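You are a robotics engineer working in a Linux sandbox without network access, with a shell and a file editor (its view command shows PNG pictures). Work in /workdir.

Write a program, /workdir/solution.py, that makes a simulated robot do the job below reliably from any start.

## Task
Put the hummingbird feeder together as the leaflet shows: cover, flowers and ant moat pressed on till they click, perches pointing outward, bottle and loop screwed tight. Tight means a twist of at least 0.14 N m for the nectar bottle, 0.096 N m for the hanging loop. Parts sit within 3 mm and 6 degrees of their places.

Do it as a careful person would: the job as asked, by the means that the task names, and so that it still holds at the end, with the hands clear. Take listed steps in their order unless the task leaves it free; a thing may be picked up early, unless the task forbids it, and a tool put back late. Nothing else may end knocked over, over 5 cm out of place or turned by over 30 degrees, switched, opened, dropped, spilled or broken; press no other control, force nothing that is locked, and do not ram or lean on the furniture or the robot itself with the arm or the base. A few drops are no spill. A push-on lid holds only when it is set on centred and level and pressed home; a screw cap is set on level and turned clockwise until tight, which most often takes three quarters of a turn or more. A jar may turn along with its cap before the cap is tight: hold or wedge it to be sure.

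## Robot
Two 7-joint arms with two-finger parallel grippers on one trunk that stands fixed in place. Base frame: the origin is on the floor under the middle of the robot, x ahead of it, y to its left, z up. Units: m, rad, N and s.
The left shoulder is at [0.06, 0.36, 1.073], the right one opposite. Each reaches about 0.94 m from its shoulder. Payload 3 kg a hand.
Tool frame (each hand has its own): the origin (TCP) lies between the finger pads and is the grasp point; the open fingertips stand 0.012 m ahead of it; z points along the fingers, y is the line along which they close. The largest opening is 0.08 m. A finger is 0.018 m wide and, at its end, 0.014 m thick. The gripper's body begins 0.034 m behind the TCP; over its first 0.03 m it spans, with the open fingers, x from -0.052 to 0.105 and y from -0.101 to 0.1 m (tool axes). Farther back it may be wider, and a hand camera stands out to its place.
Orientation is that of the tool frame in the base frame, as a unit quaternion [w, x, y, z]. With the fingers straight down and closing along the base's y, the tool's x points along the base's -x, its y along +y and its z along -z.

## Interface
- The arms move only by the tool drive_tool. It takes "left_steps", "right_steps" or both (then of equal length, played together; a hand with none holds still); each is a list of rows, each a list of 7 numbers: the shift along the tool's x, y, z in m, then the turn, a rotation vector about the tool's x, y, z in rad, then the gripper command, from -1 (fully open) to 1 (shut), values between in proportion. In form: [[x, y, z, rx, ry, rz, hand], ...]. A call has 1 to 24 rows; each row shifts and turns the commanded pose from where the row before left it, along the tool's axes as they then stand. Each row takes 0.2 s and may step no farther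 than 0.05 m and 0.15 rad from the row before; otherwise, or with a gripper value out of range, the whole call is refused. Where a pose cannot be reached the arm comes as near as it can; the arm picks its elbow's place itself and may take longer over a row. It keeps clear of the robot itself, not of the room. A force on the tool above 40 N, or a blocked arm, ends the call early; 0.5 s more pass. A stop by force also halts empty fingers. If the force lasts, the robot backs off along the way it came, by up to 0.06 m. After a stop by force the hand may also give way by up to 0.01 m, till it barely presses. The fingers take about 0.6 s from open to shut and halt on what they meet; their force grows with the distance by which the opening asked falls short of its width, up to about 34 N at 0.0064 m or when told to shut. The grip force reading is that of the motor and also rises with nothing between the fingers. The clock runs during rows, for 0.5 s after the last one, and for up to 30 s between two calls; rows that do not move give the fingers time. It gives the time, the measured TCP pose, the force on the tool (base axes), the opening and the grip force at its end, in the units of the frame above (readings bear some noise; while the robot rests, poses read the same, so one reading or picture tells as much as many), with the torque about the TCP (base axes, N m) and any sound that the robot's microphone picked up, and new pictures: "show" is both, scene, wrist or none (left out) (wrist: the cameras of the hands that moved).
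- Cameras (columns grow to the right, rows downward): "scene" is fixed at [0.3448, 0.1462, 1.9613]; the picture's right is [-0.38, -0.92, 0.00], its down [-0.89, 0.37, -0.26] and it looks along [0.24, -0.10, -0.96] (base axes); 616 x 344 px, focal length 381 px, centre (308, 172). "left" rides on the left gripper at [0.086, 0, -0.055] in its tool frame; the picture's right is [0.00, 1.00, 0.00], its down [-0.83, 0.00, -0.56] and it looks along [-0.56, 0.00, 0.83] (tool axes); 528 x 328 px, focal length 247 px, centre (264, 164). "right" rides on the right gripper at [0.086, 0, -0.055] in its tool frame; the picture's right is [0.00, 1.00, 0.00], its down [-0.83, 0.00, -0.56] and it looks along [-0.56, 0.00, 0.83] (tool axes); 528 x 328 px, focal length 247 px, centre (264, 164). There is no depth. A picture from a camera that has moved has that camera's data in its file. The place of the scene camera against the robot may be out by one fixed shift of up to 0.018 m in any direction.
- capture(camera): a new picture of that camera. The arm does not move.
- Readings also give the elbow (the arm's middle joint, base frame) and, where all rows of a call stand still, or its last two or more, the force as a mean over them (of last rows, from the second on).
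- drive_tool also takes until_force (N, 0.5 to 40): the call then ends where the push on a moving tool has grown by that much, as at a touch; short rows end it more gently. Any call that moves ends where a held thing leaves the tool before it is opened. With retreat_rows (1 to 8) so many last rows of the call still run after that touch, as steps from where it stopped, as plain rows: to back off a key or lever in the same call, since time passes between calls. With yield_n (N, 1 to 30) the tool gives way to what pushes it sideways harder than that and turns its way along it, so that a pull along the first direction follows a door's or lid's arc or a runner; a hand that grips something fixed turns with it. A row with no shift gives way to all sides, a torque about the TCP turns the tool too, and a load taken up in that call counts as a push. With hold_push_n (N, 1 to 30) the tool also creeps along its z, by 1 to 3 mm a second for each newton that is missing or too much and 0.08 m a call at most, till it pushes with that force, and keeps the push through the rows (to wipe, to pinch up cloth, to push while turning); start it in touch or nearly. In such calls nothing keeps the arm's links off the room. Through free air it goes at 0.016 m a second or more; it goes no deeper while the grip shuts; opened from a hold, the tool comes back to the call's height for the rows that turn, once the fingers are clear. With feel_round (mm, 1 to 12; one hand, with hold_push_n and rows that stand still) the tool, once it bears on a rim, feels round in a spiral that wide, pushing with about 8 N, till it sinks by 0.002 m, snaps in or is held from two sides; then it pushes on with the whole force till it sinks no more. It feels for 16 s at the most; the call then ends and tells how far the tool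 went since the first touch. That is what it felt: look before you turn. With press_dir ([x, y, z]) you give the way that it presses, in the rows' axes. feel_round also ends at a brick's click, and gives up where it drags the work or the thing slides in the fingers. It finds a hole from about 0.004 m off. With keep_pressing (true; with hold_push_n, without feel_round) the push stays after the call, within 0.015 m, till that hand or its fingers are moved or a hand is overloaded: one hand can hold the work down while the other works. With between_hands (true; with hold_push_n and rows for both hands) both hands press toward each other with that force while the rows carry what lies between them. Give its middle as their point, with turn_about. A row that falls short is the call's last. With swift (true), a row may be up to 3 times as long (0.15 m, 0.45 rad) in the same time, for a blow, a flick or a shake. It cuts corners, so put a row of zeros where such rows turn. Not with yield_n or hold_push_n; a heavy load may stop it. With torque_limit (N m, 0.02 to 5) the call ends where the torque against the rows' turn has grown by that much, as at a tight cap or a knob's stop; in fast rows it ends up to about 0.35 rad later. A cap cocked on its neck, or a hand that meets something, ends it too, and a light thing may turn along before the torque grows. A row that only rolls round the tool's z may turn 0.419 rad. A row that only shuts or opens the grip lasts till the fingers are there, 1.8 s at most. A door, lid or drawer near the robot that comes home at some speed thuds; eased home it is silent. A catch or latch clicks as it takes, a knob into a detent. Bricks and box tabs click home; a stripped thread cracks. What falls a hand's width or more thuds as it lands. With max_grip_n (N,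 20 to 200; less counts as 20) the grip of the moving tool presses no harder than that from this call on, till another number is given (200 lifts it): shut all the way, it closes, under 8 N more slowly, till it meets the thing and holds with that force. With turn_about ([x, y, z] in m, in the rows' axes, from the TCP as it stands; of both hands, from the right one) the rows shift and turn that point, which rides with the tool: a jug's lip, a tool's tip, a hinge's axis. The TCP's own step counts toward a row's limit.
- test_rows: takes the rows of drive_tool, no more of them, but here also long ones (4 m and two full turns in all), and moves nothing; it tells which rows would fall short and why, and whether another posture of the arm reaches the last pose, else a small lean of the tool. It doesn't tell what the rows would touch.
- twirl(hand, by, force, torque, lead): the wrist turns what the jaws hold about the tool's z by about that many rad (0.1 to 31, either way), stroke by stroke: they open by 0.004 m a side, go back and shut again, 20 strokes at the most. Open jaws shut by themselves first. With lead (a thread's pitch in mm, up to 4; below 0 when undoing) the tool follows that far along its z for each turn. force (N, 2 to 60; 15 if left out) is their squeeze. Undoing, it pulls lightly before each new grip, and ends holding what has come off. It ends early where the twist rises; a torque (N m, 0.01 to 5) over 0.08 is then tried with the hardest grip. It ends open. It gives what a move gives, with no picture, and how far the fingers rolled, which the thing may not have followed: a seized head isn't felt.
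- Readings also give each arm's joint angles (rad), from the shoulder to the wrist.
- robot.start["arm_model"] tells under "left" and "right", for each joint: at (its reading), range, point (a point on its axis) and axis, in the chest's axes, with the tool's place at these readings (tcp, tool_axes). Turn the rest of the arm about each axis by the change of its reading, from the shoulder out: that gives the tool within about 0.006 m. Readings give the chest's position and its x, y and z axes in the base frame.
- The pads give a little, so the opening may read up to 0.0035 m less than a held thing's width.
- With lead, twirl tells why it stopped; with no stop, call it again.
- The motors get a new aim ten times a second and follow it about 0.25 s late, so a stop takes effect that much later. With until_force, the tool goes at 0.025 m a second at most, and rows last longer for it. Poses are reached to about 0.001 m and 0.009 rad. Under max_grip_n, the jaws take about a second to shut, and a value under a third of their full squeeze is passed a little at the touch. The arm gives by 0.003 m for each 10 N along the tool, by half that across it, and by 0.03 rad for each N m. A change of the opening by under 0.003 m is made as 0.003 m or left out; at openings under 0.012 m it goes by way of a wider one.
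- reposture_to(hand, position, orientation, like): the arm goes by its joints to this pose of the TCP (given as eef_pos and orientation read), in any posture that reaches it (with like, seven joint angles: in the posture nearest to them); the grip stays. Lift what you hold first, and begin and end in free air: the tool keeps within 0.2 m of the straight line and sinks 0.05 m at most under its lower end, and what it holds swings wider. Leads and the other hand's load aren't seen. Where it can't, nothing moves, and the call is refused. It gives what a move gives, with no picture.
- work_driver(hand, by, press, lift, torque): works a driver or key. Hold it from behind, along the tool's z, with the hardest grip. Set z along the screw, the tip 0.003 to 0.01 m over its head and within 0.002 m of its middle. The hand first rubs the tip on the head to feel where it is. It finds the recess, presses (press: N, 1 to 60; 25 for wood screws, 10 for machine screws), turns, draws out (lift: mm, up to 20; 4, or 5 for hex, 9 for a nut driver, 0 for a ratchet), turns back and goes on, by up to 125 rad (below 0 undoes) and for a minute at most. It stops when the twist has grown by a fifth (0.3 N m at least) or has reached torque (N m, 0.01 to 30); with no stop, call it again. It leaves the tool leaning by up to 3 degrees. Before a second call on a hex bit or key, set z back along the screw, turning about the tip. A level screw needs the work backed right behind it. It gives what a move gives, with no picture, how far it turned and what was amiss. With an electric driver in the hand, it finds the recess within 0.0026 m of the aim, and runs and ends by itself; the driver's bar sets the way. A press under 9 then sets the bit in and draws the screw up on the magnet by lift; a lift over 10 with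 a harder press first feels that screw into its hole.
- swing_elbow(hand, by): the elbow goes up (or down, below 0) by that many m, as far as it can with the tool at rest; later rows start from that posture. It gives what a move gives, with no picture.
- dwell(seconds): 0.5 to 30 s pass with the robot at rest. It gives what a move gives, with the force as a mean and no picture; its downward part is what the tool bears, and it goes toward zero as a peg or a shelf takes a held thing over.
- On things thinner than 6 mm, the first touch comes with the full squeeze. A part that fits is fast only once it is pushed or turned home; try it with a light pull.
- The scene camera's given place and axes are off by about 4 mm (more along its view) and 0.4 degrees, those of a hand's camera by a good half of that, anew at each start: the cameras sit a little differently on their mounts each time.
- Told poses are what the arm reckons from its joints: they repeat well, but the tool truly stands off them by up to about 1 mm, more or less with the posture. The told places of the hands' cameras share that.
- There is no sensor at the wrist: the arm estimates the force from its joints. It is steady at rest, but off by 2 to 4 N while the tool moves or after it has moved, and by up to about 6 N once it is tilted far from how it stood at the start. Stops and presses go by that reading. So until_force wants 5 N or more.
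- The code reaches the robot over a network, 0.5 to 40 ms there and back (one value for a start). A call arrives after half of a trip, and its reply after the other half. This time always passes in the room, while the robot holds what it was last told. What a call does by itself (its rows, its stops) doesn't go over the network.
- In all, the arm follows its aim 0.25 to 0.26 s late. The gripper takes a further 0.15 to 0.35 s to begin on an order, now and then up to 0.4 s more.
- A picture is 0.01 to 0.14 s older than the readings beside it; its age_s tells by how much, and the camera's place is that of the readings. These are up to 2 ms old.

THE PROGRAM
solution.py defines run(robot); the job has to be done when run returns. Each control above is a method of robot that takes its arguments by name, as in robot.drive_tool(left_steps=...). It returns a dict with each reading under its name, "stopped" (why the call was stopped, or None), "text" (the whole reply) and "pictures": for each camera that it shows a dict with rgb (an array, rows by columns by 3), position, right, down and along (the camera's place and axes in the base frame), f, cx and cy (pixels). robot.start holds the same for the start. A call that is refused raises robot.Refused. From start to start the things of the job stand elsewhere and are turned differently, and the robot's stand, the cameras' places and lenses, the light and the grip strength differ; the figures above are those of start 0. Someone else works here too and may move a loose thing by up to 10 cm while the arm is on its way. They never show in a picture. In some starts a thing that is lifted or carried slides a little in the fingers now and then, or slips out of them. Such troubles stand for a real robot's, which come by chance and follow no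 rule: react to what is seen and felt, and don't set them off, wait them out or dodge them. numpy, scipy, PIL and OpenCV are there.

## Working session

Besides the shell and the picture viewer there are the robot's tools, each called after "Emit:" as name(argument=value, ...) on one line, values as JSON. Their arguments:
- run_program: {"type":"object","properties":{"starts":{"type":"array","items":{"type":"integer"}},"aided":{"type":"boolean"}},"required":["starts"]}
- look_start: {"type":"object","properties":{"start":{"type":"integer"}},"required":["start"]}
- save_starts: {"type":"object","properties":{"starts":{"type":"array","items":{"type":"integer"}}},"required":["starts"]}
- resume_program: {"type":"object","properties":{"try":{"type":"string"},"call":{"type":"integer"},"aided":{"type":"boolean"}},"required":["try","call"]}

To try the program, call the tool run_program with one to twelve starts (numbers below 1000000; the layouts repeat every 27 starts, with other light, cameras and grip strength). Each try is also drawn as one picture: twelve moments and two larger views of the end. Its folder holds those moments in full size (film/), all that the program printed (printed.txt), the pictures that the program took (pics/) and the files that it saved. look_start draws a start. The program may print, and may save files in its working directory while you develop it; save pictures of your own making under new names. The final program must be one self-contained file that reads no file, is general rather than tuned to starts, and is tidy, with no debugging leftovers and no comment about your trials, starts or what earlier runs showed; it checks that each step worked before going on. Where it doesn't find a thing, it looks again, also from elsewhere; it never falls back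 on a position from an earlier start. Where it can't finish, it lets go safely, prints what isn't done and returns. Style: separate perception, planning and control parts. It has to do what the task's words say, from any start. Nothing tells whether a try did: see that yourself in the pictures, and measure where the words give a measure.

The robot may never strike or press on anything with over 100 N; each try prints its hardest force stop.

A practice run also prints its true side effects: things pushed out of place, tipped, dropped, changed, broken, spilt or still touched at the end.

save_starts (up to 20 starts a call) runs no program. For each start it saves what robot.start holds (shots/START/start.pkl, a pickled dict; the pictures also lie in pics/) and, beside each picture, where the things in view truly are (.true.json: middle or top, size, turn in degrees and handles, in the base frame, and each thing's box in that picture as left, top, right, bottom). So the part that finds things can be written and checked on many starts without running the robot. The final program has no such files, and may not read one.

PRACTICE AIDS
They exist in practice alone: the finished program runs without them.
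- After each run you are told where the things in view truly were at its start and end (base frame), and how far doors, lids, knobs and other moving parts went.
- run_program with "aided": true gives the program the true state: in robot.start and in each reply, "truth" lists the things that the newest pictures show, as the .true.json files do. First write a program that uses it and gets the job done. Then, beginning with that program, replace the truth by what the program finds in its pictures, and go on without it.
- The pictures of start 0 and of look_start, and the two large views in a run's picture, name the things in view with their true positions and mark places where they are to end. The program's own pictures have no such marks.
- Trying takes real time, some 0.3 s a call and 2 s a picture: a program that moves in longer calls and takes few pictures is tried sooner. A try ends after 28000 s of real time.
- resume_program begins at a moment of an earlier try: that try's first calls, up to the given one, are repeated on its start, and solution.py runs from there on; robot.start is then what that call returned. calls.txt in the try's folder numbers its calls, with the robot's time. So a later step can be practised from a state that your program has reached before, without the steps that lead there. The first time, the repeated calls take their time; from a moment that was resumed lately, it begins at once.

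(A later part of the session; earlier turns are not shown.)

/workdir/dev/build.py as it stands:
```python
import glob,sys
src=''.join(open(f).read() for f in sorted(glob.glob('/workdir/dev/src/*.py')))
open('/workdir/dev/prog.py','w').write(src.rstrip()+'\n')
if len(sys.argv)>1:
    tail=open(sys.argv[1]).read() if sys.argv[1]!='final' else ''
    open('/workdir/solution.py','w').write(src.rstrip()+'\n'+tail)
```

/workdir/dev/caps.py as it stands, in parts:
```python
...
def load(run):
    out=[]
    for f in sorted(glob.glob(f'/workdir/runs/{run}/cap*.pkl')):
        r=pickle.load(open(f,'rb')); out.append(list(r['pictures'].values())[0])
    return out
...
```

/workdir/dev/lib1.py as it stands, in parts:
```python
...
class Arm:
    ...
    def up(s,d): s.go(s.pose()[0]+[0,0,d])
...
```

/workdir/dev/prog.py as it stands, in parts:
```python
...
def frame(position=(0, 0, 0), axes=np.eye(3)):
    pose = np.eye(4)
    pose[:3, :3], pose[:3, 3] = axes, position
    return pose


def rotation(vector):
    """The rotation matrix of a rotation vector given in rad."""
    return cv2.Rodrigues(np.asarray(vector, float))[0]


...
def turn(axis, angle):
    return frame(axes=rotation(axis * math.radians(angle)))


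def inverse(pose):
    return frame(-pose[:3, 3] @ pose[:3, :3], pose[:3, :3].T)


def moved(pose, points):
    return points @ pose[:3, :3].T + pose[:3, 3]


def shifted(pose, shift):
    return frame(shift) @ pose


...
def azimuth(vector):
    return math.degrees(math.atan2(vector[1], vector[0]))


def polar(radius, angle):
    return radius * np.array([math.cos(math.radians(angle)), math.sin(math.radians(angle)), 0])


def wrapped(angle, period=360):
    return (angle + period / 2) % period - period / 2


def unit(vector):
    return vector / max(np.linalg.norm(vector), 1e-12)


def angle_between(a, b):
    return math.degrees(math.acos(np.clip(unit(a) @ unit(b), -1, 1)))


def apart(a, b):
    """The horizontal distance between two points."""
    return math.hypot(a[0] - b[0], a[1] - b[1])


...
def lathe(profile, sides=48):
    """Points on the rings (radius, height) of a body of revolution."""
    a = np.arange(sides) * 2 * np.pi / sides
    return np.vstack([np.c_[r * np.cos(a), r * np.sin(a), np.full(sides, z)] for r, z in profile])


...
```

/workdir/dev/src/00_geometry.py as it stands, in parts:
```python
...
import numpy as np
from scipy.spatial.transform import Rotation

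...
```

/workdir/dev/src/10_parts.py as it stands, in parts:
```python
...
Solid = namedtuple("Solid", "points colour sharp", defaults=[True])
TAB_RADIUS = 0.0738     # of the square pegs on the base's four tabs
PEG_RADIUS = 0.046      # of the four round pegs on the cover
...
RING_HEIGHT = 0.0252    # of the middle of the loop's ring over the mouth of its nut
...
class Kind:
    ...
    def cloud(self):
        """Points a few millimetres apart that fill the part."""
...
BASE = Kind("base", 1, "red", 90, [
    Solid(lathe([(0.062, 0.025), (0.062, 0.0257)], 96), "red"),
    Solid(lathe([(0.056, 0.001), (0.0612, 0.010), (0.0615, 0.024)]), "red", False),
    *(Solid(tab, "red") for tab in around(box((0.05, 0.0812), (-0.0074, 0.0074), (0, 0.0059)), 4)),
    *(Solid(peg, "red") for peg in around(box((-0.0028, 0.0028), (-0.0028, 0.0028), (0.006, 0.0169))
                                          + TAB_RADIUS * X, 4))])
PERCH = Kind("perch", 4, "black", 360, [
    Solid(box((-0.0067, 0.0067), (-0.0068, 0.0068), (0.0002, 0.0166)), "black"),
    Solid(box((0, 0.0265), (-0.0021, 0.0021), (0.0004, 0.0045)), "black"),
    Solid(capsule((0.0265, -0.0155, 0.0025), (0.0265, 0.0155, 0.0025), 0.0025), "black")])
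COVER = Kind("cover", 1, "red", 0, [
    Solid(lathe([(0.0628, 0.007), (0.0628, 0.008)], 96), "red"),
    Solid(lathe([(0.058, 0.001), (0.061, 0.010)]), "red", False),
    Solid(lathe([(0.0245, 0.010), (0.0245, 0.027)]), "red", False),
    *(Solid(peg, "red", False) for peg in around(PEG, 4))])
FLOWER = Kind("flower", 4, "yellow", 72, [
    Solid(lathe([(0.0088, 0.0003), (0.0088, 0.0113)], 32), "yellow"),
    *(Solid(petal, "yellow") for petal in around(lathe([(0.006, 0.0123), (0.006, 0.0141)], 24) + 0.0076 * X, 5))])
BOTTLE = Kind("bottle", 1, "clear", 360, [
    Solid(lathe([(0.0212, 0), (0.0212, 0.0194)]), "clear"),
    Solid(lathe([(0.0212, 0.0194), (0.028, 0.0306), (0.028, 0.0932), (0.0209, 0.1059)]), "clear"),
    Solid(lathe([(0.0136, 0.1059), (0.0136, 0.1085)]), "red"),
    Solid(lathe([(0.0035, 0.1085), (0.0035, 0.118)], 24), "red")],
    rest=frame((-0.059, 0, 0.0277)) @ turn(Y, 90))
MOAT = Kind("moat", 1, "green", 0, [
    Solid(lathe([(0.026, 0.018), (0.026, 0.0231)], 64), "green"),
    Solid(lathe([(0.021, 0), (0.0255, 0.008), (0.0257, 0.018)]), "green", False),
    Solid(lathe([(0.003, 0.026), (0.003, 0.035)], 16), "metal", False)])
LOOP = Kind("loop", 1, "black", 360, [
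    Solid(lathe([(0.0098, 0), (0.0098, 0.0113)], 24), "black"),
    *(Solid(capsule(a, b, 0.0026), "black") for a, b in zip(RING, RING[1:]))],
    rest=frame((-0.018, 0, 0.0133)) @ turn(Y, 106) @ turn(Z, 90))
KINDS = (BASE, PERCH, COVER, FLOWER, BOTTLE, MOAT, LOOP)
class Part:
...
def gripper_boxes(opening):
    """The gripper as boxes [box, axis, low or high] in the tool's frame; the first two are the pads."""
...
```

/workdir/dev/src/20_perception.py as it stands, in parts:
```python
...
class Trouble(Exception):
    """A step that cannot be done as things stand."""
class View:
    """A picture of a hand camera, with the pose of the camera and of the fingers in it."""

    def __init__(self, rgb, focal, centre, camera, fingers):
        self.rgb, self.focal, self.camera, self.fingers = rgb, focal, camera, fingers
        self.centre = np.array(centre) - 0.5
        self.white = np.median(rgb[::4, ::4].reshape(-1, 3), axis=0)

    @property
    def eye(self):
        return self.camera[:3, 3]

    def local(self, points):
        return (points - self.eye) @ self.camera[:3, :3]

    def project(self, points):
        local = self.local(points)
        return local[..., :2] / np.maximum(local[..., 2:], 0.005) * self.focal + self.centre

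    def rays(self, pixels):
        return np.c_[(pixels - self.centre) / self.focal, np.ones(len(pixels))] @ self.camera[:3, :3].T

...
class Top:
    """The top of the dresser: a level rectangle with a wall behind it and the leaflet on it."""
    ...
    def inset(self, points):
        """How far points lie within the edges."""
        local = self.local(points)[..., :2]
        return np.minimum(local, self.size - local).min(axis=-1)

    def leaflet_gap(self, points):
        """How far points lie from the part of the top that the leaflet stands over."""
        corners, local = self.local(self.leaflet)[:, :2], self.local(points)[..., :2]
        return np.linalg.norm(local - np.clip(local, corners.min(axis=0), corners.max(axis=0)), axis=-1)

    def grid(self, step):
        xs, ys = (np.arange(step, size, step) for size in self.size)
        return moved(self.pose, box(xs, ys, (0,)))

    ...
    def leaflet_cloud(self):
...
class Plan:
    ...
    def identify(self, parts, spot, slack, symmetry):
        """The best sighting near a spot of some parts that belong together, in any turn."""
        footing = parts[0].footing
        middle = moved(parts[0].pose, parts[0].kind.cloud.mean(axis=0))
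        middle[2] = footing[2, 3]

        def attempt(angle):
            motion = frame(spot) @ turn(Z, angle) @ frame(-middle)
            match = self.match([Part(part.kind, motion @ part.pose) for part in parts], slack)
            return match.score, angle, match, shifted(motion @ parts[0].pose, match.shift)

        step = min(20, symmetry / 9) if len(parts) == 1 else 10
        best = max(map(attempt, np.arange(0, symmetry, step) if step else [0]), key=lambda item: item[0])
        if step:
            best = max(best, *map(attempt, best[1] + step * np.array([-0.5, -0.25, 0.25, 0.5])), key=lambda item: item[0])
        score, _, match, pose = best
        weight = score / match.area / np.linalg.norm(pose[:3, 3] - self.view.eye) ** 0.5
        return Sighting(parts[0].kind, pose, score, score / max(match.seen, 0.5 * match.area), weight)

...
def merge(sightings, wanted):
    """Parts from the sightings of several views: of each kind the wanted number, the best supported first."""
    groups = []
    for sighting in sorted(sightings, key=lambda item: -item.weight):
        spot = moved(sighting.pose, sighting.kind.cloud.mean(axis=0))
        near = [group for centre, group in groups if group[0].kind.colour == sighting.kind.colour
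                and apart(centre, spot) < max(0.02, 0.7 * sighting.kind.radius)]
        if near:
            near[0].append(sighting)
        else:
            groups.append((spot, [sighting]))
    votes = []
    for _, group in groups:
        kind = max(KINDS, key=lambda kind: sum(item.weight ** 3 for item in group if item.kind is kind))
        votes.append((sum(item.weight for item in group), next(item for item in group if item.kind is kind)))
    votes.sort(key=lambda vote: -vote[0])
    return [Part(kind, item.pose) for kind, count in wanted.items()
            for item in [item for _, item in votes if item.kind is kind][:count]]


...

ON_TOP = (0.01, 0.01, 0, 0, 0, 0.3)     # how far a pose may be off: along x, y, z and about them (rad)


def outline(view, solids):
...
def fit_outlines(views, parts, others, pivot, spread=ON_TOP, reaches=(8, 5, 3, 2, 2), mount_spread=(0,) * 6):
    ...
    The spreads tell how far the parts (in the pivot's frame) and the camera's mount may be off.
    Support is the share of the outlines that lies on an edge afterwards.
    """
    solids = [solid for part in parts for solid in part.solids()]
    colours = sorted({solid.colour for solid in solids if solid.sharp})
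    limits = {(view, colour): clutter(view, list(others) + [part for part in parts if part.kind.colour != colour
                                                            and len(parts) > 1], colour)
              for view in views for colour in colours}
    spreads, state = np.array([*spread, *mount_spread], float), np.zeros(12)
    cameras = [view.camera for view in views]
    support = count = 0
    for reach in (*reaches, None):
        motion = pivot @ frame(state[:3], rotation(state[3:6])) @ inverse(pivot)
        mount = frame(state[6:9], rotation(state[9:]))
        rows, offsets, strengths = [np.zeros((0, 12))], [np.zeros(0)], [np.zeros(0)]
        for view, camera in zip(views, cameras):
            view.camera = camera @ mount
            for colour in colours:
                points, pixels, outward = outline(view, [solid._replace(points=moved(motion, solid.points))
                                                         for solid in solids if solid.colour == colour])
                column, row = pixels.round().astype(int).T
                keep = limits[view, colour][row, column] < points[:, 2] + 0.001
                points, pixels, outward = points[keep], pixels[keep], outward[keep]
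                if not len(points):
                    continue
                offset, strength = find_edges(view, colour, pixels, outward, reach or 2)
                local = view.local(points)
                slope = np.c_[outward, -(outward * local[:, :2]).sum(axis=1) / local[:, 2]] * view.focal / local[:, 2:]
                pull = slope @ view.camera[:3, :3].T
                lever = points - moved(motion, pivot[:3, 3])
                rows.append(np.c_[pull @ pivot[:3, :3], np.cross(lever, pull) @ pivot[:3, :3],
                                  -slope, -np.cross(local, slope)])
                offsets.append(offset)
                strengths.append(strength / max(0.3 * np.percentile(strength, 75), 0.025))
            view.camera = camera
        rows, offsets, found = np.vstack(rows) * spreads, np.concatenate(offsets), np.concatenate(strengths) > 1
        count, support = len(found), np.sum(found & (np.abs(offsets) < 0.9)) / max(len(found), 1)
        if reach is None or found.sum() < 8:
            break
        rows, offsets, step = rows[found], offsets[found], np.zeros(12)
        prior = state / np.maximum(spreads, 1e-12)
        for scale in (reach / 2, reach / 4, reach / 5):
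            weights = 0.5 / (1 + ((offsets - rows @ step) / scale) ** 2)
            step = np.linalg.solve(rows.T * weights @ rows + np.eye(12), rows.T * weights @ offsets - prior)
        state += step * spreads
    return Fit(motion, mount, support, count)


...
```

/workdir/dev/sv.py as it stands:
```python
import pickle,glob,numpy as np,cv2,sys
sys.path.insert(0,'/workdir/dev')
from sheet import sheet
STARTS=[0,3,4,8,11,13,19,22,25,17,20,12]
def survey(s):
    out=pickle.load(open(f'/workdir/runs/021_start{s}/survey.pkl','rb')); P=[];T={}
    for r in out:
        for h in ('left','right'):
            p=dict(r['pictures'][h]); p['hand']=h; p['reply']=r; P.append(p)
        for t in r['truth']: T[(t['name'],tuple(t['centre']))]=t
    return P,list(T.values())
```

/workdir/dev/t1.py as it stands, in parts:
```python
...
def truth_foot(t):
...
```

```bash
cd /workdir && python - <<'E'
f='dev/src/10_parts.py'; s=open(f).read()
s=s.replace('''    Solid(lathe([(0.026, 0.018), (0.026, 0.0231)], 64), "green"),
    Solid(lathe([(0.021, 0), (0.0255, 0.008), (0.0257, 0.018)]), "green", False),
''','''    Solid(lathe([(0.0216, 0), (0.024, 0.0043), (0.0249, 0.011), (0.0258, 0.0234)], 64), "green"),
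''')
s=s.replace('''    @property
    def footing(self):''','''    @property
    def middle(self):
        return moved(self.pose, self.kind.cloud.mean(axis=0))

    @property
    def footing(self):''')
open(f,'w').write(s)
f='dev/src/20_perception.py'; s=open(f).read()
s=s.replace('''        middle = moved(parts[0].pose, parts[0].kind.cloud.mean(axis=0))
        middle[2] = footing[2, 3]
''','''        middle = np.append(parts[0].middle[:2], parts[0].footing[2, 3])
''').replace('''        footing = parts[0].footing
        middle = np''','''        middle = np''')
s=s.replace("spot = moved(sighting.pose, sighting.kind.cloud.mean(axis=0))","spot = Part(sighting.kind, sighting.pose).middle")
s=s.replace("np.array([*spread, *mount_spread], float), np.zeros(12)","np.array([*spread, *mount_spread, EDGE_BIAS], float), np.zeros(13)")
s=s.replace("rotation(state[9:]))","rotation(state[9:12]))").replace("[np.zeros((0, 12))]","[np.zeros((0, 13))]")
s=s.replace("-slope, -np.cross(local, slope)])\n                offsets.append(offset)","-slope, -np.cross(local, slope), np.ones(len(points))])\n                offsets.append(offset - state[12])")
s=s.replace("offsets[found], np.zeros(12)","offsets[found], np.zeros(13)").replace("np.eye(12)","np.eye(13)")
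s=s.replace("# how far a pose may be off: along x, y, z and about them (rad)\n","# how far a pose may be off: along x, y, z and about them (rad)\nEDGE_BIAS = 0.2                         # how far blur may move all edges in or out, in pixels\n")
open(f,'w').write(s)
E
cat > dev/src/30_planning.py <<'E'
# ======================================================================================
# Planning
# ======================================================================================

def tool_pose(point, facing, pitch=0, roll=0):
    """The tool pointing down with its camera toward an azimuth; a pitch raises the camera's side."""
    return frame(point) @ turn(Z, facing) @ turn(X, roll) @ turn(Y, -pitch) @ turn(X, 180)


def backed(pose, distance):
    return pose @ frame(-distance * Z)


def raised(pose, height):
    return shifted(pose, height * Z)


# ---------------------------------------------------------------- what an arm reaches

Posture = namedtuple("Posture", "stretch bend twist outward wrist elbow")


class Reach:
    """The geometry of an arm that holds its elbow up."""

    UPPER_ARM, FOREARM, WRIST_OFFSET, HAND = 0.3266, 0.3928, 0.088, 0.207
    FOREARM_DIP = math.radians(12.1)
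    STRETCH = 0.712         # the most from the shoulder to the wrist
    CROSSING = 0.18         # how far a hand goes over to the other arm's side

    def __init__(self, start, side):
        model = start["arm_model"][side]
        self.side, self.sign = side, 1 if side == "left" else -1
        self.shoulder = np.add(start["chest position"], model["point"][0])
        way = -np.sign(np.dot(model["axis"][6], model["tool_axes"][2]))
        self.rolls = np.sort(way * np.degrees(model["range"][6])) + (12, -12)

    def posture(self, tip, pointing):
        flange = tip - self.HAND * pointing
        forearm = unit((flange - self.shoulder) * (1, 1, 0))
        for _ in range(4):
            outward = unit(forearm - (forearm @ pointing) * pointing)
            wrist = flange - self.WRIST_OFFSET * outward
            span = wrist - self.shoulder
            stretch = math.hypot(*span)
            cosine = (self.FOREARM ** 2 + stretch ** 2 - self.UPPER_ARM ** 2) / (2 * self.FOREARM * stretch)
            pitch = math.asin(span[2] / stretch) - math.acos(min(cosine, 1))
            heading = polar(1, azimuth(span))
            forearm = heading * math.cos(pitch - self.FOREARM_DIP) + Z * math.sin(pitch - self.FOREARM_DIP)
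        elbow = wrist - self.FOREARM * (heading * math.cos(pitch) + Z * math.sin(pitch))
        twist = angle_between(pointing - (pointing @ forearm) * forearm, forearm * forearm[2] - Z)
        return Posture(stretch, angle_between(forearm, pointing), twist, outward, wrist, elbow)

    def roll(self, pose, posture=None):
        """The wrist's roll, anticlockwise seen from behind the tool and 0 with the camera toward the arm."""
        outward = (posture or self.posture(pose[:3, 3], pose[:3, 2])).outward
        roll = math.degrees(math.atan2(-outward @ pose[:3, 1], -outward @ pose[:3, 0]))
        return self.rolls.mean() + wrapped(roll - self.rolls.mean())

    def strain(self, pose, posture=None):
        """A cost that grows toward the arm's limits and is infinite beyond them."""
        posture = posture or self.posture(pose[:3, 3], pose[:3, 2])
        roll = self.roll(pose, posture)
        spare_roll = min(roll - self.rolls[0], self.rolls[1] - roll)
        crossing = -self.sign * min(pose[1, 3], posture.wrist[1], key=lambda y: self.sign * y)
        if not (0.25 < posture.stretch < self.STRETCH and posture.bend > 12 and posture.twist < 125
                and spare_roll > 0 and crossing < self.CROSSING):
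            return math.inf
        return (30 * max(posture.stretch - 0.685, 0) + 0.03 * max(20 - spare_roll, 0) + 0.03 * max(30 - posture.bend, 0)
                + 0.02 * max(posture.twist - 85, 0) + 3 * max(crossing - 0.05, 0))

    def drawn_in(self, pose, height, radius):
        """The pose at no less than a height, moved toward the shoulder till it is within a radius and within reach."""
        pose = raised(pose, max(height - pose[2, 3], 0))
        inward = unit((self.shoulder - pose[:3, 3]) * (1, 1, 0))
        pose = shifted(pose, inward * max(apart(pose[:3, 3], self.shoulder) - radius, 0))
        for _ in range(3):
            excess = self.posture(pose[:3, 3], pose[:3, 2]).stretch - self.STRETCH + 0.006
            pose = shifted(pose, inward * max(excess, 0))
        return pose

    def between(self, start, goal):
        """Poses from one to another, swinging about the shoulder and rolling within the wrist's range."""
        ends = []
        for pose in (start, goal):
            heading = azimuth(pose[:3, 3] - self.shoulder)
            ends.append([heading, apart(pose[:3, 3], self.shoulder), pose[2, 3], self.roll(pose),
                         *pose[:3, 2] @ turn(Z, heading)[:3, :3]])
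        sweep = abs(ends[0][0] - ends[1][0]) + abs(ends[0][3] - ends[1][3]) + angle_between(start[:3, 2], goal[:3, 2])
        count = math.ceil(max(np.linalg.norm(goal[:3, 3] - start[:3, 3]) / 0.035, sweep / 7.5, 1))
        path = []
        for heading, radius, height, roll, *pointing in np.linspace(*ends, count + 1)[1:-1]:
            tip = self.shoulder * (1, 1, 0) + polar(radius, heading) + height * Z
            pointing = unit(turn(Z, heading)[:3, :3] @ pointing)
            camera_side = turn(pointing, -roll)[:3, :3] @ -self.posture(tip, pointing).outward
            path.append(frame(tip, np.c_[camera_side, np.cross(pointing, camera_side), pointing]))
        return path + [goal]

    def station(self, ahead, inward, up):
        """A pose with the fingers down and the camera looking ahead, given from the shoulder."""
        return tool_pose(self.shoulder + (ahead, -self.sign * inward, up), 180)


# ---------------------------------------------------------------- what is in the way

class Obstacles:
    """The top, the walls, the leaflet and some parts. Gaps are what is left beyond a safe margin."""

    SIDE_ROOM = 0.15        # beyond the ends of the top

    def __init__(self, top, parts):
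        clouds = [top.leaflet_cloud(), *(moved(part.pose, part.kind.cloud) for part in parts)]
        self.top, self.points = top, np.vstack(clouds)
        self.margins = np.where(np.arange(len(self.points)) < len(clouds[0]), 0.007, 0.001)
        self.tall = self.points[self.points[:, 2] > top.height + 0.06]

    def gaps(self, pose, posture, boxes):
        """The gaps of a hand made of boxes: to the things and walls, and to the top."""
        margins = np.where(np.arange(len(boxes)) < 4, 0.0005, 0.003)
        local = (self.points - pose[:3, 3]) @ pose[:3, :3]
        near = ((local > boxes[..., 0].min(axis=0) - 0.03) & (local < boxes[..., 1].max(axis=0) + 0.03)).all(axis=1)
        middles, halves = boxes.mean(axis=2), np.ptp(boxes, axis=2) / 2
        outside = np.maximum(np.abs(local[near] - middles[:, None]) - halves[:, None], 0)
        gap = (np.sqrt((outside ** 2).sum(axis=2)) - self.margins[near] - margins[:, None]).min(initial=0.03)

        on_top = inverse(self.top.pose) @ pose
        middles, halves = moved(on_top, middles), halves @ np.abs(on_top[:3, :3]).T + margins[:, None]
        low, high = (middles - halves).min(axis=0), (middles + halves).max(axis=0)
        gap = min(gap, self.top.size[0] + Top.WALL_GAP - 0.003 - high[0], low[1] + self.SIDE_ROOM,
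                  self.top.size[1] + self.SIDE_ROOM - high[1])

        axle = 0.07 * np.cross(pose[:3, 2], posture.outward)
        for a, b, radius in ((posture.wrist - axle, posture.wrist + axle, 0.065), (posture.wrist, posture.elbow, 0.08)):
            along = np.clip((self.tall - a) @ (b - a) / ((b - a) @ (b - a)), 0, 1)
            gap = min(gap, np.linalg.norm(self.tall - a - along[:, None] * (b - a), axis=1).min() - radius)
        return gap, low[2]

    def cost(self, reach, poses, opening):
        """The cost of the worst of some poses of a hand; infinite if one is out of reach or touches something."""
        postures, strain, tightness = [], 0, 0
        for pose in poses:
            postures.append(reach.posture(pose[:3, 3], pose[:3, 2]))
            strain = max(strain, reach.strain(pose, postures[-1]))
            if strain == math.inf:
                return strain
        boxes = gripper_boxes(opening)
        for pose, posture in zip(poses, postures):
            gap, floor_gap = self.gaps(pose, posture, boxes)
            if min(gap, floor_gap) < 0:
                return math.inf
            tightness = max(tightness, 200 * (0.007 - gap))
        return strain + tightness

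    def route(self, reach, start, goal, boxes):
        """A way between two poses, as low as will do. A pose that comes twice is a corner."""
        def gap(pose):
            return min(self.gaps(pose, reach.posture(pose[:3, 3], pose[:3, 2]), boxes))

        def passable(pose):
            distances = [np.linalg.norm(pose[:3, 3] - end[:3, 3]) for end in (start, goal)]
            needed = min(0.02, *(end_gap + 0.1 * distance for end_gap, distance in zip(end_gaps, distances)))
            return (min(distances) < 0.04 or reach.strain(pose) < math.inf) and gap(pose) > needed - 0.002

        end_gaps = gap(start), gap(goal)
        level = max(start[2, 3], goal[2, 3])
        ways = [[]] + [[reach.drawn_in(end, level + rise, radius) for end in (start, goal)]
                       for radius, rise in sorted(itertools.product((1, 0.7, 0.6, 0.5), (0, 0.03, 0.07, 0.12, 0.18, 0.25)),
                                                  key=lambda way: way[1] - 0.25 * way[0])]
        for corners in ways:
            path = []
            for a, b in itertools.pairwise([start, *corners, goal]):
                if not np.allclose(a, b, atol=1e-4):
                    path += reach.between(a, b) + [b]
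            if all(map(passable, path)):
                return path[:-1]
        raise Trouble("there is no clear way for the arm")


# ---------------------------------------------------------------- grasps and seats

# The tool's pose is in the part's frame. Only grasps that fit are used to put a part into the feeder.
Grasp = namedtuple("Grasp", "pose opening width cost fits")


def tip_depth(pitch):
    """How far the fingertips reach below the TCP."""
    return 0.012 * math.cos(math.radians(pitch)) + 0.009 * abs(math.sin(math.radians(pitch)))


def upright_grasps(spot, tip_height, facings, opening, width, fitting_pitch, cost=0):
    return [Grasp(tool_pose(np.append(spot, tip_height + tip_depth(pitch)), facing, pitch), opening, width,
                  cost + 0.035 * abs(pitch), abs(pitch) <= fitting_pitch)
            for facing in facings for pitch in (0, 10, -10, 20, -20, 30, -27, 40)]


def bottle_grasps():
    grasps = []
    for (along, width), facing, pitch, roll, shallow in itertools.product(
            ((0.024, 0.0546), (0, 0.0546), (-0.019, 0.0546), (-0.048, 0.042)), (0, 180), (-25, -15, 0, 15, 30),
            (0, 15, -15, 28, -28, 38, -38), (0, 0.007)):
        fits = along > 0 and facing == 0 and pitch < 0 and abs(roll) < 20 and not shallow
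        cost = 0.04 * abs(roll) + 100 * shallow + (0.02 * (25 + pitch) if fits else 0.02 * abs(pitch) + 20 * abs(along))
        pose = backed(tool_pose((along, 0, BOTTLE.rest[2, 3]), facing, pitch, roll), shallow)
        grasps.append(Grasp(inverse(BOTTLE.rest) @ pose, width + (0.012 if roll else 0.018), width, cost, fits))
    return grasps


def loop_grasps():
    """Grasps across the ring, which lies so low that only the lower corner of the fingertips holds it."""
    grasps, ring = [], moved(LOOP.rest, RING_HEIGHT * Z)
    for facing, pitch in itertools.product((0, 180), (-25, -15, 0, 15, 30)):
        pose = tool_pose(ring, facing, pitch) @ frame(0.003 * np.sign(pitch) * X)
        pose = backed(pose, (0.0014 + tip_depth(pitch) - pose[2, 3]) / math.cos(math.radians(pitch)))
        fits = facing == 0 and pitch < 0
        grasps.append(Grasp(inverse(LOOP.rest) @ pose, 0.043, 0.0276, 0.02 * abs(pitch + 25 * fits), fits))
    return grasps


GRASPS = {kind: sorted(grasps, key=lambda grasp: grasp.cost) for kind, grasps in {
    BASE: [grasp for angle in range(0, 360, 15) if 25 < angle % 90 < 65
           for grasp in upright_grasps(polar(0.0603, angle)[:2], 0.012, (angle - 90, angle + 90), 0.024, 0.004, 40)],
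    PERCH: upright_grasps((0.0015, 0), 0.0025, (0, 180), 0.027, 0.0138, 20)
    + upright_grasps((0, 0), 0.007, (90, 270), 0.027, 0.0138, -1, cost=1),
    COVER: upright_grasps((0, 0), 0.014, range(45, 360, 90), 0.066, 0.0489, 20),
    FLOWER: upright_grasps((0, 0), 0.0035, range(18, 360, 36), 0.039, 0.0258, 20),
    BOTTLE: bottle_grasps(),
    MOAT: upright_grasps((0, 0), 0.006, range(0, 360, 30), 0.067, 0.0513, 20),
    LOOP: loop_grasps()}.items()}

# How a part joins the one it sits on. Lead and rest are its heights over its seat when it first meets that
# part and when it has slid on; from there it is left, pressed till it clicks, or screwed by so many turns.
Joint = namedtuple("Joint", "onto lead rest clicks turns press", defaults=[False, 0, 0])
JOINTS = {PERCH: Joint(BASE, 0.0116, 0),
          COVER: Joint(BASE, 0.008, 0.002, clicks=True),
          FLOWER: Joint(COVER, 0.0075, 0.0015, clicks=True),
          BOTTLE: Joint(COVER, 0.0172, 0.008, turns=2, press=22),
          MOAT: Joint(BOTTLE, 0.0105, 0.0013, clicks=True),
          LOOP: Joint(MOAT, 0.0085, 0.003, turns=3, press=16)}


def seats(kind):
    """The poses that a part may take in the frame of the part it sits on."""
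    if kind is PERCH:
        return [turn(Z, angle) @ frame((TAB_RADIUS, 0, 0.006)) for angle in range(0, 360, 90)]
    if kind is COVER:       # a little anticlockwise, as it gives way when the bottle is tightened
        return [frame(0.022 * Z) @ turn(Z, angle + 1.5) for angle in range(0, 360, 90)]
    if kind is FLOWER:
        return [frame(polar(PEG_RADIUS, angle) + 0.0095 * Z) @ turn(Z, petal)
                for angle in range(0, 360, 90) for petal in range(0, 360, 72)]
    height = {BOTTLE: 0.010, MOAT: 0.1075, LOOP: 0.026}[kind]
    return [frame(height * Z) @ turn(Z, angle) for angle in range(0, 360, 15)]


# ---------------------------------------------------------------- what to move where

class Scene:
    """What is known of the top and of the parts on it."""

    def __init__(self, top):
        self.top = top
        self.loose = []
        self.feeder = []    # the parts that are in place, the base first
        self.site = None    # where the feeder is to stand

    def others(self, *parts):
        return [part for part in self.loose + self.feeder if part not in parts]

    def obstacles(self, *leaving_out):
        return Obstacles(self.top, self.others(*leaving_out))

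    def fitted(self, kind):
        return [part for part in self.feeder if part.kind is kind]

    def lying(self, kind):
        return [part for part in self.loose if part.kind is kind]

    def move_feeder(self, motion):
        for part in self.feeder:
            part.pose = motion @ part.pose
        self.site = self.feeder[0].position

    def free_seats(self, kind):
        if kind is BASE:    # its tabs square to the edges of the top
            return [frame(self.site, self.top.pose[:3, :3]) @ turn(Z, angle) for angle in range(0, 360, 90)]
        poses = [self.fitted(JOINTS[kind].onto)[0].pose @ seat for seat in seats(kind)]
        return [pose for pose in poses if all(apart(pose[:3, 3], part.position) > 0.02 for part in self.fitted(kind))]


Move = namedtuple("Move", "cost part reach grasp goal seated")


class Planner:
    STANDOFF = 0.075        # back along the tool, where a part is looked at before it is picked
    HOVER = 0.055           # over a place, where it is looked at before a part is put there
    SITE_RADIUS = 0.112     # that the feeder needs, with its perches
    SITE_REACH = 0.745      # from a shoulder, within which the arm can do every step

    def __init__(self, scene, reaches):
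        self.scene, self.reaches = scene, reaches

    def serving(self, site):
        return [reach for reach in self.reaches if apart(site, reach.shoulder) < self.SITE_REACH
                and reach.sign * site[1] > TAB_RADIUS + 0.01 - Reach.CROSSING]

    def crowding(self, site, margin):
        return [part for part in self.scene.loose if part.kind is not BASE and np.linalg.norm(
            (moved(part.pose, part.kind.cloud[::5]) - site)[:, :2], axis=1).min() < self.SITE_RADIUS + margin]

    def choose_site(self):
        """The place for the feeder that asks for the fewest parts to be moved aside or passed between the arms."""
        top = self.scene.top

        def cost(site):
            reaches, crowding = self.serving(site), self.crowding(site, 0.01)
            if not reaches:
                return math.inf
            passed = [part for part in self.scene.loose if part not in crowding and not any(
                apart(part.middle, reach.shoulder) < 0.85 and reach.sign * part.middle[1] > -Reach.CROSSING
                for reach in reaches)]
            return (len(crowding) + len(passed) + 20 * max(0.135 - top.leaflet_gap(site), 0)
                    + 20 * max(0.11 - top.inset(site), 0)
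                    + sum(15 * max(apart(site, reach.shoulder) - 0.69, 0) for reach in reaches) / len(reaches))

        sites = top.grid(0.01)
        sites = sites[(top.inset(sites) > 0.086) & (top.leaflet_gap(sites) > self.SITE_RADIUS)]
        site = min(sites, key=cost, default=None)
        if site is None or cost(site) == math.inf:
            raise Trouble("there is no room for the feeder within reach")
        return site

    def pick_cost(self, obstacles, reach, pose, grasp):
        tool = pose @ grasp.pose
        poses = [tool, raised(tool, 0.02), *(backed(tool, distance) for distance in (0.015, 0.04, self.STANDOFF))]
        return obstacles.cost(reach, poses, grasp.opening)

    def place_cost(self, obstacles, reach, pose, grasp):
        tool = pose @ grasp.pose
        poses = [tool, raised(tool, self.HOVER), raised(tool, 0.02), backed(tool, 0.02), backed(tool, 0.05)]
        return obstacles.cost(reach, poses, grasp.opening)

    def picks(self, part, obstacles, grasps, most):
        """The cheapest ways for each arm to pick a part: cost, arm, grasp."""
        picks = []
        for reach in self.reaches:
            costs = ((grasp.cost + self.pick_cost(obstacles, reach, part.pose, grasp), reach, grasp) for grasp in grasps)
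            picks += itertools.islice((pick for pick in costs if pick[0] < math.inf), most)
        return sorted(picks, key=lambda pick: pick[0])

    def best_move(self, part, obstacles, picks, goals, seated):
        best = Move(math.inf, part, None, None, None, seated)
        for cost, reach, grasp in picks:
            for goal in goals if cost + 0.15 < best.cost else ():
                total = cost + self.place_cost(obstacles, reach, goal, grasp)
                if total < best.cost:
                    best = Move(total, part, reach, grasp, goal, seated)
        return best

    def seating(self, part):
        """The best way to take a part straight to a seat."""
        obstacles = self.scene.obstacles(part)
        picks = self.picks(part, obstacles, [grasp for grasp in GRASPS[part.kind] if grasp.fits], 14)
        return self.best_move(part, obstacles, picks, self.scene.free_seats(part.kind), True)

    def free_spots(self, part):
        """Places where a part can lie, the roomiest and handiest first."""
        scene, top, radius = self.scene, self.scene.top, part.kind.radius
        spots = top.grid(0.015)
        rooms = [top.inset(spots) + 0.005, top.leaflet_gap(spots) - 0.015,
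                 np.linalg.norm(spots - scene.site, axis=1) - self.SITE_RADIUS - 0.01]
        rooms += [np.linalg.norm((spots - other.footing[:3, 3])[:, :2], axis=1) - other.kind.radius
                  for other in scene.loose if other is not part]
        room = np.min(rooms, axis=0) - radius
        far = np.min([np.linalg.norm((spots - reach.shoulder)[:, :2], axis=1)
                      for reach in self.serving(scene.site) or self.reaches], axis=0)
        costs = 40 * np.maximum(0.04 - room, 0) + 8 * np.maximum(far - 0.7, 0) + np.linalg.norm(spots - part.middle, axis=1)
        return [spots[k] for k in np.argsort(costs) if room[k] > 0.012]

    def relocation(self, part, picks=None):
        """The best way to lay a part where it is out of the way and easy to take to its seat."""
        obstacles, kind = self.scene.obstacles(part), part.kind
        picks = picks or self.picks(part, obstacles, GRASPS[kind], 6)
        takers = [(reach, grasp) for reach in self.serving(self.scene.site) or self.reaches
                  for grasp in GRASPS[kind] if grasp.fits and grasp.cost < 0.4][:40]
        best, tried = Move(math.inf, part, None, None, None, False), 0
        for spot in self.free_spots(part) if picks else ():
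            if not any(apart(spot, reach.shoulder) < 0.84 and reach.sign * spot[1] > -Reach.CROSSING for _, reach, _ in picks):
                continue
            for angle in range(0, 360, 30):
                goal = frame(spot) @ turn(Z, angle) @ kind.rest
                move = self.best_move(part, obstacles, picks, [goal], False)
                if move.cost + 0.1 < best.cost:
                    later = next((cost for reach, grasp in takers
                                  if (cost := self.pick_cost(obstacles, reach, goal, grasp)) < 1.5), math.inf)
                    best = min(best, move._replace(cost=move.cost + later), key=lambda move: move.cost)
            tried += 1
            if best.cost < picks[0][0] + 0.3 * tried or tried > 60:
                break
        return best

    def next_move(self, kind):
        """The next move toward seating a part of this kind."""
        def cheapest(moves):
            return min(moves, key=lambda move: move.cost, default=Move(math.inf, *[None] * 5))

        parts = self.scene.lying(kind)
        crowding = [part for part in self.crowding(self.scene.site, -0.003 if self.scene.feeder else 0.004)]
        stuck = crowding or parts
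        neighbours = [other for other in self.scene.loose if other not in stuck
                      and any(apart(other.middle, part.middle) < other.kind.radius + 0.11 for part in stuck)]
        if not crowding:
            move = cheapest(map(self.seating, parts))
            if move.cost < math.inf:
                return move
        for part in stuck + sorted(neighbours, key=lambda other: min(apart(other.middle, part.middle) for part in stuck)):
            move = self.relocation(part)
            if move.cost < math.inf:
                return move
        raise Trouble(f"no arm can get the {kind.name} to its place")


E
python dev/build.py; cd dev; cat > t6.py <<'E'
import sys,time,pickle,json,glob; sys.path.insert(0,'/workdir/dev')
from t1 import *
def layout(s):
    st=pickle.load(open(f'/workdir/shots/{s}/start.pkl','rb')); T={}
    for f in glob.glob(f'/workdir/shots/{s}/pics/*.true.json'):
        for t in json.load(open(f))['things']: T[(t['name'],tuple(t['centre']))]=t
    T=list(T.values()); L=[t['centre'] for t in T if 'leaflet' in t['name']]
    L=np.array(L[0] if L else {3:(0.87,0.06,0),5:(0.92,0.16,0),17:(0.92,0.06,0)}[s])*(1,1,0)+0.885*Z
    leaf=L+np.array([(-0.097,-0.218,0),(-0.097,0.218,0),(0.1,0.218,0.27),(0.1,-0.218,0.27)])
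    sc=Scene(Top(frame(L+(-0.307,-0.683 if s not in(17,22) else -0.66,0)),0.42,0.905,leaf))
    for t in T:
        a=truth_foot(t)
        if a: sc.loose.append(Part(a[0],frame((*a[1][:2],0.885))@turn(Z,a[2])@a[0].rest))
    return st,sc
def simulate(s,sc,st,verbose=False):
    R=[Reach(st,h) for h in ('left','right')]; pl=Planner(sc,R); t0=time.time(); sc.site=pl.choose_site(); log=[]
    at={r:r.station(0.36,-0.05,0.09) for r in R}; worst=0
    for kind in KINDS:
        while sc.lying(kind):
            t=time.time()
            try: m=pl.next_move(kind)
            except Trouble as e: log.append('FAIL '+str(e)); print(s,sc.site[:2].round(2),' '.join(log)); return False
            worst=max(worst,time.time()-t)
            log.append('%s%s%s%.1f'%(m.reach.side[0].upper(),m.part.kind.name[:3],'>' if m.seated else '~',m.cost))
            g=m.part.pose@m.grasp.pose; boxes=gripper_boxes(m.grasp.opening); pts=moved(inverse(m.grasp.pose),m.part.kind.points)
            try:
                sc.obstacles().route(m.reach,at[m.reach],backed(g,0.075),boxes)
                sc.obstacles(m.part).route(m.reach,raised(g,0.02),raised(m.goal@m.grasp.pose,0.055),np.r_[boxes,[np.c_[pts.min(0),pts.max(0)]]])
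            except Trouble as e: log.append('NOROUTE')
            at[m.reach]=backed(m.goal@m.grasp.pose,0.05); m.part.pose=m.goal
            if m.seated: sc.loose.remove(m.part); sc.feeder.append(m.part)
            if len(log)>35: print(s,'LOOPING',log); return False
    print(s,sc.site[:2].round(2),[r.side[0] for r in pl.serving(sc.site)],' '.join(log),'| %.0fs %.1f'%(time.time()-t0,worst),flush=True); return True
if __name__=='__main__':
    for s in map(int,sys.argv[1:]): st,sc=layout(s); simulate(s,sc,st)
E
export OMP_NUM_THREADS=1; timeout 500 python t6.py 0 1 4 8
```

```text
0 [ 0.65 -0.07] FAIL no arm can get the base to its place
1 [ 0.6  -0.06] ['l', 'r'] Rcov~0.0 Rbas>0.0 Rper>0.6 Lper>0.6 Lper>0.6 Lper~0.4 Lper>0.8 Rcov>0.0 Lflo>0.7 Lflo>0.7 Lflo>1.0 Lflo>1.2 Rbot~1.0 Rbot>0.0 Rmoa>0.4 Rloo>0.6 | 8s 3.2
4 [ 0.7  -0.01] ['l', 'r'] Rcov~0.4 Rmoa~0.0 Rbas>1.6 Lper>0.6 Lper>1.0 Lper>1.2 Lper~1.0 Lper>1.4 Rcov>0.0 Lflo>0.7 Lflo>0.9 Lflo>1.0 Lflo>1.0 Rbot~0.4 Rbot>0.1 Rmoa>0.0 Rloo~0.6 Rloo>0.4 | 9s 2.6
8 [ 0.57 -0.09] ['l', 'r'] Rcov~0.0 Rmoa~0.0 Rbas>0.0 Lper>0.6 Lper>0.7 Lper>2.4 Lper~1.0 Lper>0.9 Rcov>0.0 Lflo>0.8 Lflo>0.8 Lflo>1.0 Lflo>1.3 Rbot~3.2 Rbot>0.8 Rmoa>0.0 Rloo>0.2 | 11s 4.2
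```

```bash
cd /workdir && python - <<'E'
f='dev/src/30_planning.py'; s=open(f).read()
s=s.replace('''        site = min(sites, key=cost, default=None)
        if site is None or cost(site) == math.inf:
            raise Trouble("there is no room for the feeder within reach")
        return site
''','''        tried = []
        for site in sorted((site for site in sites if self.serving(site)), key=cost):
            if len(tried) < 12 and all(apart(site, other) > 0.035 for other in tried):
                tried.append(site)
                if self.works_out(site):
                    return site
        if not tried:
            raise Trouble("there is no room for the feeder within reach")
        return tried[0]

    def works_out(self, site):
        """Plays the whole job through in thought."""
        scene = Scene(self.scene.top)
        scene.site, scene.loose = site, [Part(part.kind, part.pose) for part in self.scene.loose]
        planner, spare_moves = Planner(scene, self.reaches), 14
        try:
            for kind in KINDS:
                while scene.lying(kind) and spare_moves:
                    move = planner.next_move(kind)
                    move.part.pose = move.goal
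                    if move.seated:
                        scene.count_in(move.part)
                    else:
                        spare_moves -= 1
        except Trouble:
            return False
        return not scene.loose
''')
s=s.replace('''            if not reaches:
                return math.inf
            passed''','''            passed''')
s=s.replace('''    def move_feeder(self, motion):''','''    def count_in(self, part):
        self.loose.remove(part)
        self.feeder.append(part)

    def move_feeder(self, motion):''')
s=s.replace('''        rooms = [top.inset(spots) + 0.005, top.leaflet_gap(spots) - 0.015,
                 np.linalg.norm(spots - scene.site, axis=1) - self.SITE_RADIUS - 0.01]
        rooms += [np.linalg.norm((spots - other.footing[:3, 3])[:, :2], axis=1) - other.kind.radius
                  for other in scene.loose if other is not part]
''','''        rooms = [top.inset(spots) + 0.2 * radius, top.leaflet_gap(spots) - 0.012,
                 np.linalg.norm(spots - scene.site, axis=1) - self.SITE_RADIUS - 0.005]
        rooms += [KDTree(moved(other.pose, other.kind.cloud)[:, :2]).query(spots[:, :2])[0]
                  for other in scene.loose if other is not part]
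''').replace("if room[k] > 0.012]","if room[k] > 0.01]")
open(f,'w').write(s)
f='dev/src/00_geometry.py'; s=open(f).read()
s=s.replace("from scipy.spatial.transform import Rotation","from scipy.spatial import KDTree\nfrom scipy.spatial.transform import Rotation")
open(f,'w').write(s)
E
python dev/build.py; cd dev; export OMP_NUM_THREADS=1 OPENBLAS_NUM_THREADS=1; (timeout 560 python t6.py 0 2 3 5 6 7 9 10 11 12 13 14 > o1.txt 2>&1 &  timeout 560 python t6.py 15 16 17 18 19 20 21 22 23 24 25 26 > o2.txt 2>&1; wait); cat o1.txt o2.txt
```

```text
0 [ 0.65 -0.07] ['l', 'r'] Rcov~0.0 Rbas>0.0 Lper>0.6 Lper>0.6 Lper>1.3 Lper>1.4 Rcov>0.0 Lflo>0.7 Lflo>0.9 Lflo>1.0 Rflo>1.2 Rbot>1.6 Rmoa>0.6 Rloo>0.4 | 13s 2.3
2 [0.66 0.02] Rcov~0.0 Rbas>0.0 Lper>0.6 Rper>0.6 Lper>0.6 Lper>0.6 Rcov>0.0 Lflo>0.7 Lflo>0.7 Lflo>1.0 Rflo>1.0 Rbot~0.5 Rbot>0.1 FAIL no arm can get the moat to its place
3 [ 0.65 -0.06] ['l', 'r'] Rcov~0.0 Rflo~0.0 Rflo~0.0 Rbas>0.1 Rper>0.6 Lper>0.6 Lper>1.2 Rper>2.3 Rcov>0.0 Rflo>0.7 Rflo>0.7 Lflo>1.0 Lflo>1.1 Rbot>0.6 Rmoa>0.0 Rloo~0.0 Rloo>0.0 | 22s 4.0
5 [ 0.7  -0.43] ['r'] Rmoa~0.0 Rbas>0.0 Rper>1.6 Lper~0.0 Rper>0.6 Lper~1.1 Rper>0.6 Lper~0.0 Rper>0.6 Rcov>0.0 Rflo>0.8 Rflo>1.0 Rflo>1.4 Lflo~0.0 Rflo>0.7 Rbot~0.7 Rbot>0.0 Rmoa>0.0 Rloo~2.6 Rloo>0.1 | 79s 2.5
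6 [ 0.6  -0.06] ['l', 'r'] Rcov~0.0 Rbas>0.0 Lper>0.6 Lper>1.2 Rper~2.0 Rper>0.6 Lper~1.2 Lper>1.4 Rcov>0.0 Lflo>0.7 Lflo>0.7 Lflo>1.0 Lflo>1.1 Rbot>0.2 Rmoa>0.0 Rloo>0.4 | 18s 3.4
7 [ 0.62 -0.09] ['l', 'r'] Rcov~0.0 Rbas>0.0 Lper>0.6 Lper>0.7 Rper~1.0 Rper>0.6 Lper~1.0 Lper>1.7 Rcov>0.0 Lflo>0.7 Rflo>0.9 Lflo>1.1 Lflo>1.2 Rbot~0.3 Rbot>0.0 Rmoa>0.5 Rloo>0.6 | 22s 4.6
9 [ 0.6  -0.06] Rcov~0.0 Rbas>0.0 Lper>0.6 Lper>0.6 Lper~0.8 Lper>0.7 FAIL no arm can get the perch to its place
10 [ 0.65 -0.01] Rcov~0.0 Rbas>0.0 Lper>0.6 Lper~1.4 Lper>0.6 Rper~1.0 Rper>0.6 FAIL no arm can get the perch to its place
11 [ 0.7 -0. ] Rper~1.2 Rcov~0.5 Rbas>0.0 Lper>0.6 Rper>0.6 Lper>1.0 Lper>1.2 Rcov>0.4 Lflo>0.7 Lflo>1.0 Lflo>1.0 Lflo>1.7 Rbot~3.9 Rbot>0.0 Rmoa>0.4 FAIL no arm can get the loop to its place
12 [ 0.56 -0.09] ['l', 'r'] Rcov~0.0 Rbas>0.0 Lper>0.7 Rper>1.0 Rper~1.1 Rper>0.6 Lper~1.0 Lper>0.7 Rcov>0.0 Lflo>0.8 Lflo>0.8 Lflo>1.0 Lflo>1.2 Rbot~0.0 Rbot>0.0 Rmoa>0.0 Rloo>0.3 | 21s 4.7
13 [ 0.73 -0.5 ] ['r'] Rloo~0.2 Rbas>0.0 Rper>1.1 Rper>1.1 Rper>2.1 Lper~0.5 Rper>0.6 Rcov>0.0 Rflo>0.7 Rflo>0.7 Rflo>1.1 Rflo>2.0 Rbot~2.1 Rbot>0.2 Rmoa>0.0 Rloo>0.0 | 31s 3.0
14 [ 0.62 -0.09] ['l', 'r'] Rcov~0.3 Rbas>0.0 Lper>0.6 Lper>0.7 Lper~1.0 Rper>0.8 Lper~1.1 Lper>1.1 Rcov>0.2 Lflo>0.7 Lflo>1.0 Lflo>1.1 Lflo>1.2 Rbot~1.5 Lbot>0.3 Rmoa>0.0 Rloo>0.6 | 19s 3.8
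15 [ 0.65 -0.  ] ['l', 'r'] Rper~0.4 Rcov~1.3 Rflo~0.1 Rbas>0.0 Lper>0.6 Rper>0.6 Lper>0.6 Lper>0.6 Rcov>0.7 Rflo>0.7 Lflo>0.7 Lflo>1.0 Lflo>1.0 Rbot>0.2 Rmoa>0.0 Rloo~0.0 Rloo>0.0 | 18s 3.2
16 [ 0.65 -0.04] ['l', 'r'] Rcov~0.0 Rbas>0.0 Lper>0.6 Lper>1.4 Rper~1.0 Rper>0.6 Lper~1.0 Lper>1.0 Rcov>0.0 Lflo>0.7 Rflo>0.8 Lflo>1.0 Lflo>1.0 Rbot>0.6 Rmoa>0.7 Rloo>0.5 | 21s 4.7
17 [ 0.72 -0.39] Rbas>0.0 Rper>0.6 Rper~2.0 Rper>0.6 Lper~0.4 Rper>1.4 Lper~0.4 Rper>2.1 Rcov>0.0 Rflo>0.8 Rflo>1.4 Lflo~0.0 Rflo>0.7 Lflo~0.0 Rflo>1.0 Rbot>0.5 Rmoa>0.0 FAIL no arm can get the loop to its place
18 LOOPING ['Rcov~1.1', 'Rbas>0.0', 'Lper>0.6', 'Rper>0.7', 'Lper>1.3', 'Rcov~0.4', 'Rcov~0.0', 'Rcov~0.0', 'Rcov~0.0', 'Rcov~0.0', 'Rcov~0.0', 'Rcov~0.0', 'Rcov~0.0', 'Rcov~0.0', 'Rcov~0.0', 'Rcov~0.0', 'Rcov~0.0', 'Rcov~0.0', 'Rcov~0.0', 'Rcov~0.0', 'Rcov~0.0', 'Rcov~0.0', 'Rcov~0.0', 'Rcov~0.0', 'Rcov~0.0', 'Rcov~0.0', 'Rcov~0.0', 'Rcov~0.0', 'Rcov~0.0', 'Rcov~0.0', 'Rcov~0.0', 'Rcov~0.0', 'Rcov~0.0', 'Rcov~0.0', 'Rcov~0.0', 'Rcov~0.0']
19 [ 0.57 -0.5 ] ['r'] Rbas>0.0 Rper>0.6 Rper>0.6 Rper>0.9 Lper~1.0 Rper>0.6 Rcov>0.0 Rflo>0.7 Rflo>0.8 Rflo>1.1 Lflo~0.3 Rflo>1.3 Rbot>0.0 Rmoa>0.0 Rloo~0.0 Rloo>0.2 | 15s 2.6
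20 [0.65 0.04] ['l', 'r'] Rper~0.0 Rper~1.1 Rflo~0.0 Rflo~0.2 Rbas>0.0 Lper>0.6 Rper>0.6 Rper>0.6 Rper>1.6 Rcov>0.0 Lflo>0.7 Lflo>0.7 Rflo>1.0 Rflo>1.0 Rbot>0.2 Rmoa>0.2 Rloo>0.6 | 18s 2.4
21 [ 0.6  -0.06] ['l', 'r'] Rcov~0.0 Rbas>0.0 Lper>0.6 Lper>0.6 Lper>0.8 Rper~1.8 Rper>0.6 Rcov>0.0 Lflo>0.7 Lflo>0.7 Lflo>1.0 Lflo>1.1 Rbot~0.9 Rbot>0.3 Rmoa>0.0 Rloo>0.0 | 16s 3.3
22 [ 0.62 -0.07] ['l', 'r'] Lcov~0.0 Rbas>0.0 Lper>0.6 Lper>0.6 Rper~1.1 Rper>0.6 Lper~1.0 Lper~0.0 Lper>0.9 Lcov>0.1 Lflo>0.8 Lflo>0.8 Lflo>1.0 Lflo>1.3 Rbot~0.5 Rbot>0.0 Rmoa>0.0 Rloo>0.7 | 18s 3.2
23 [ 0.6  -0.06] ['l', 'r'] Rcov~0.4 Rbas>0.0 Lper>0.6 Lper>0.6 Lper>1.8 Rper~0.9 Rper>1.4 Rcov>0.4 Lflo>0.7 Lflo>0.7 Lflo>1.0 Lflo>1.2 Rbot>0.0 Rmoa>0.0 Rloo>0.0 | 18s 4.2
24 [ 0.6  -0.06] ['l', 'r'] Rper~0.7 Rcov~0.7 Rbas>0.0 Rper>0.6 Lper>0.6 Rper>1.1 Lper~1.0 Lper>0.6 Rcov>0.4 Lflo>0.7 Lflo>0.7 Lflo>1.0 Lflo>1.1 Rbot>0.4 Rmoa>0.0 Rloo>0.0 | 21s 3.7
25 [ 0.65 -0.08] ['l', 'r'] Lcov~0.0 Rflo~0.0 Rmoa~0.0 Rbas>0.0 Lper>0.6 Lper>0.7 Lper~0.8 Lper>1.3 Lper~1.0 Lper>1.8 Lcov>0.1 Rflo>0.7 Lflo>1.1 Lflo>1.1 Lflo>1.1 Rbot>0.1 Rmoa>0.0 Rloo~0.0 Rloo>0.0 | 18s 3.2
26 [0.65 0.08] Lper~0.0 Rcov~0.0 Rbas>0.0 Lper>0.6 Lper>0.6 Lper>1.1 FAIL no arm can get the perch to its place
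```

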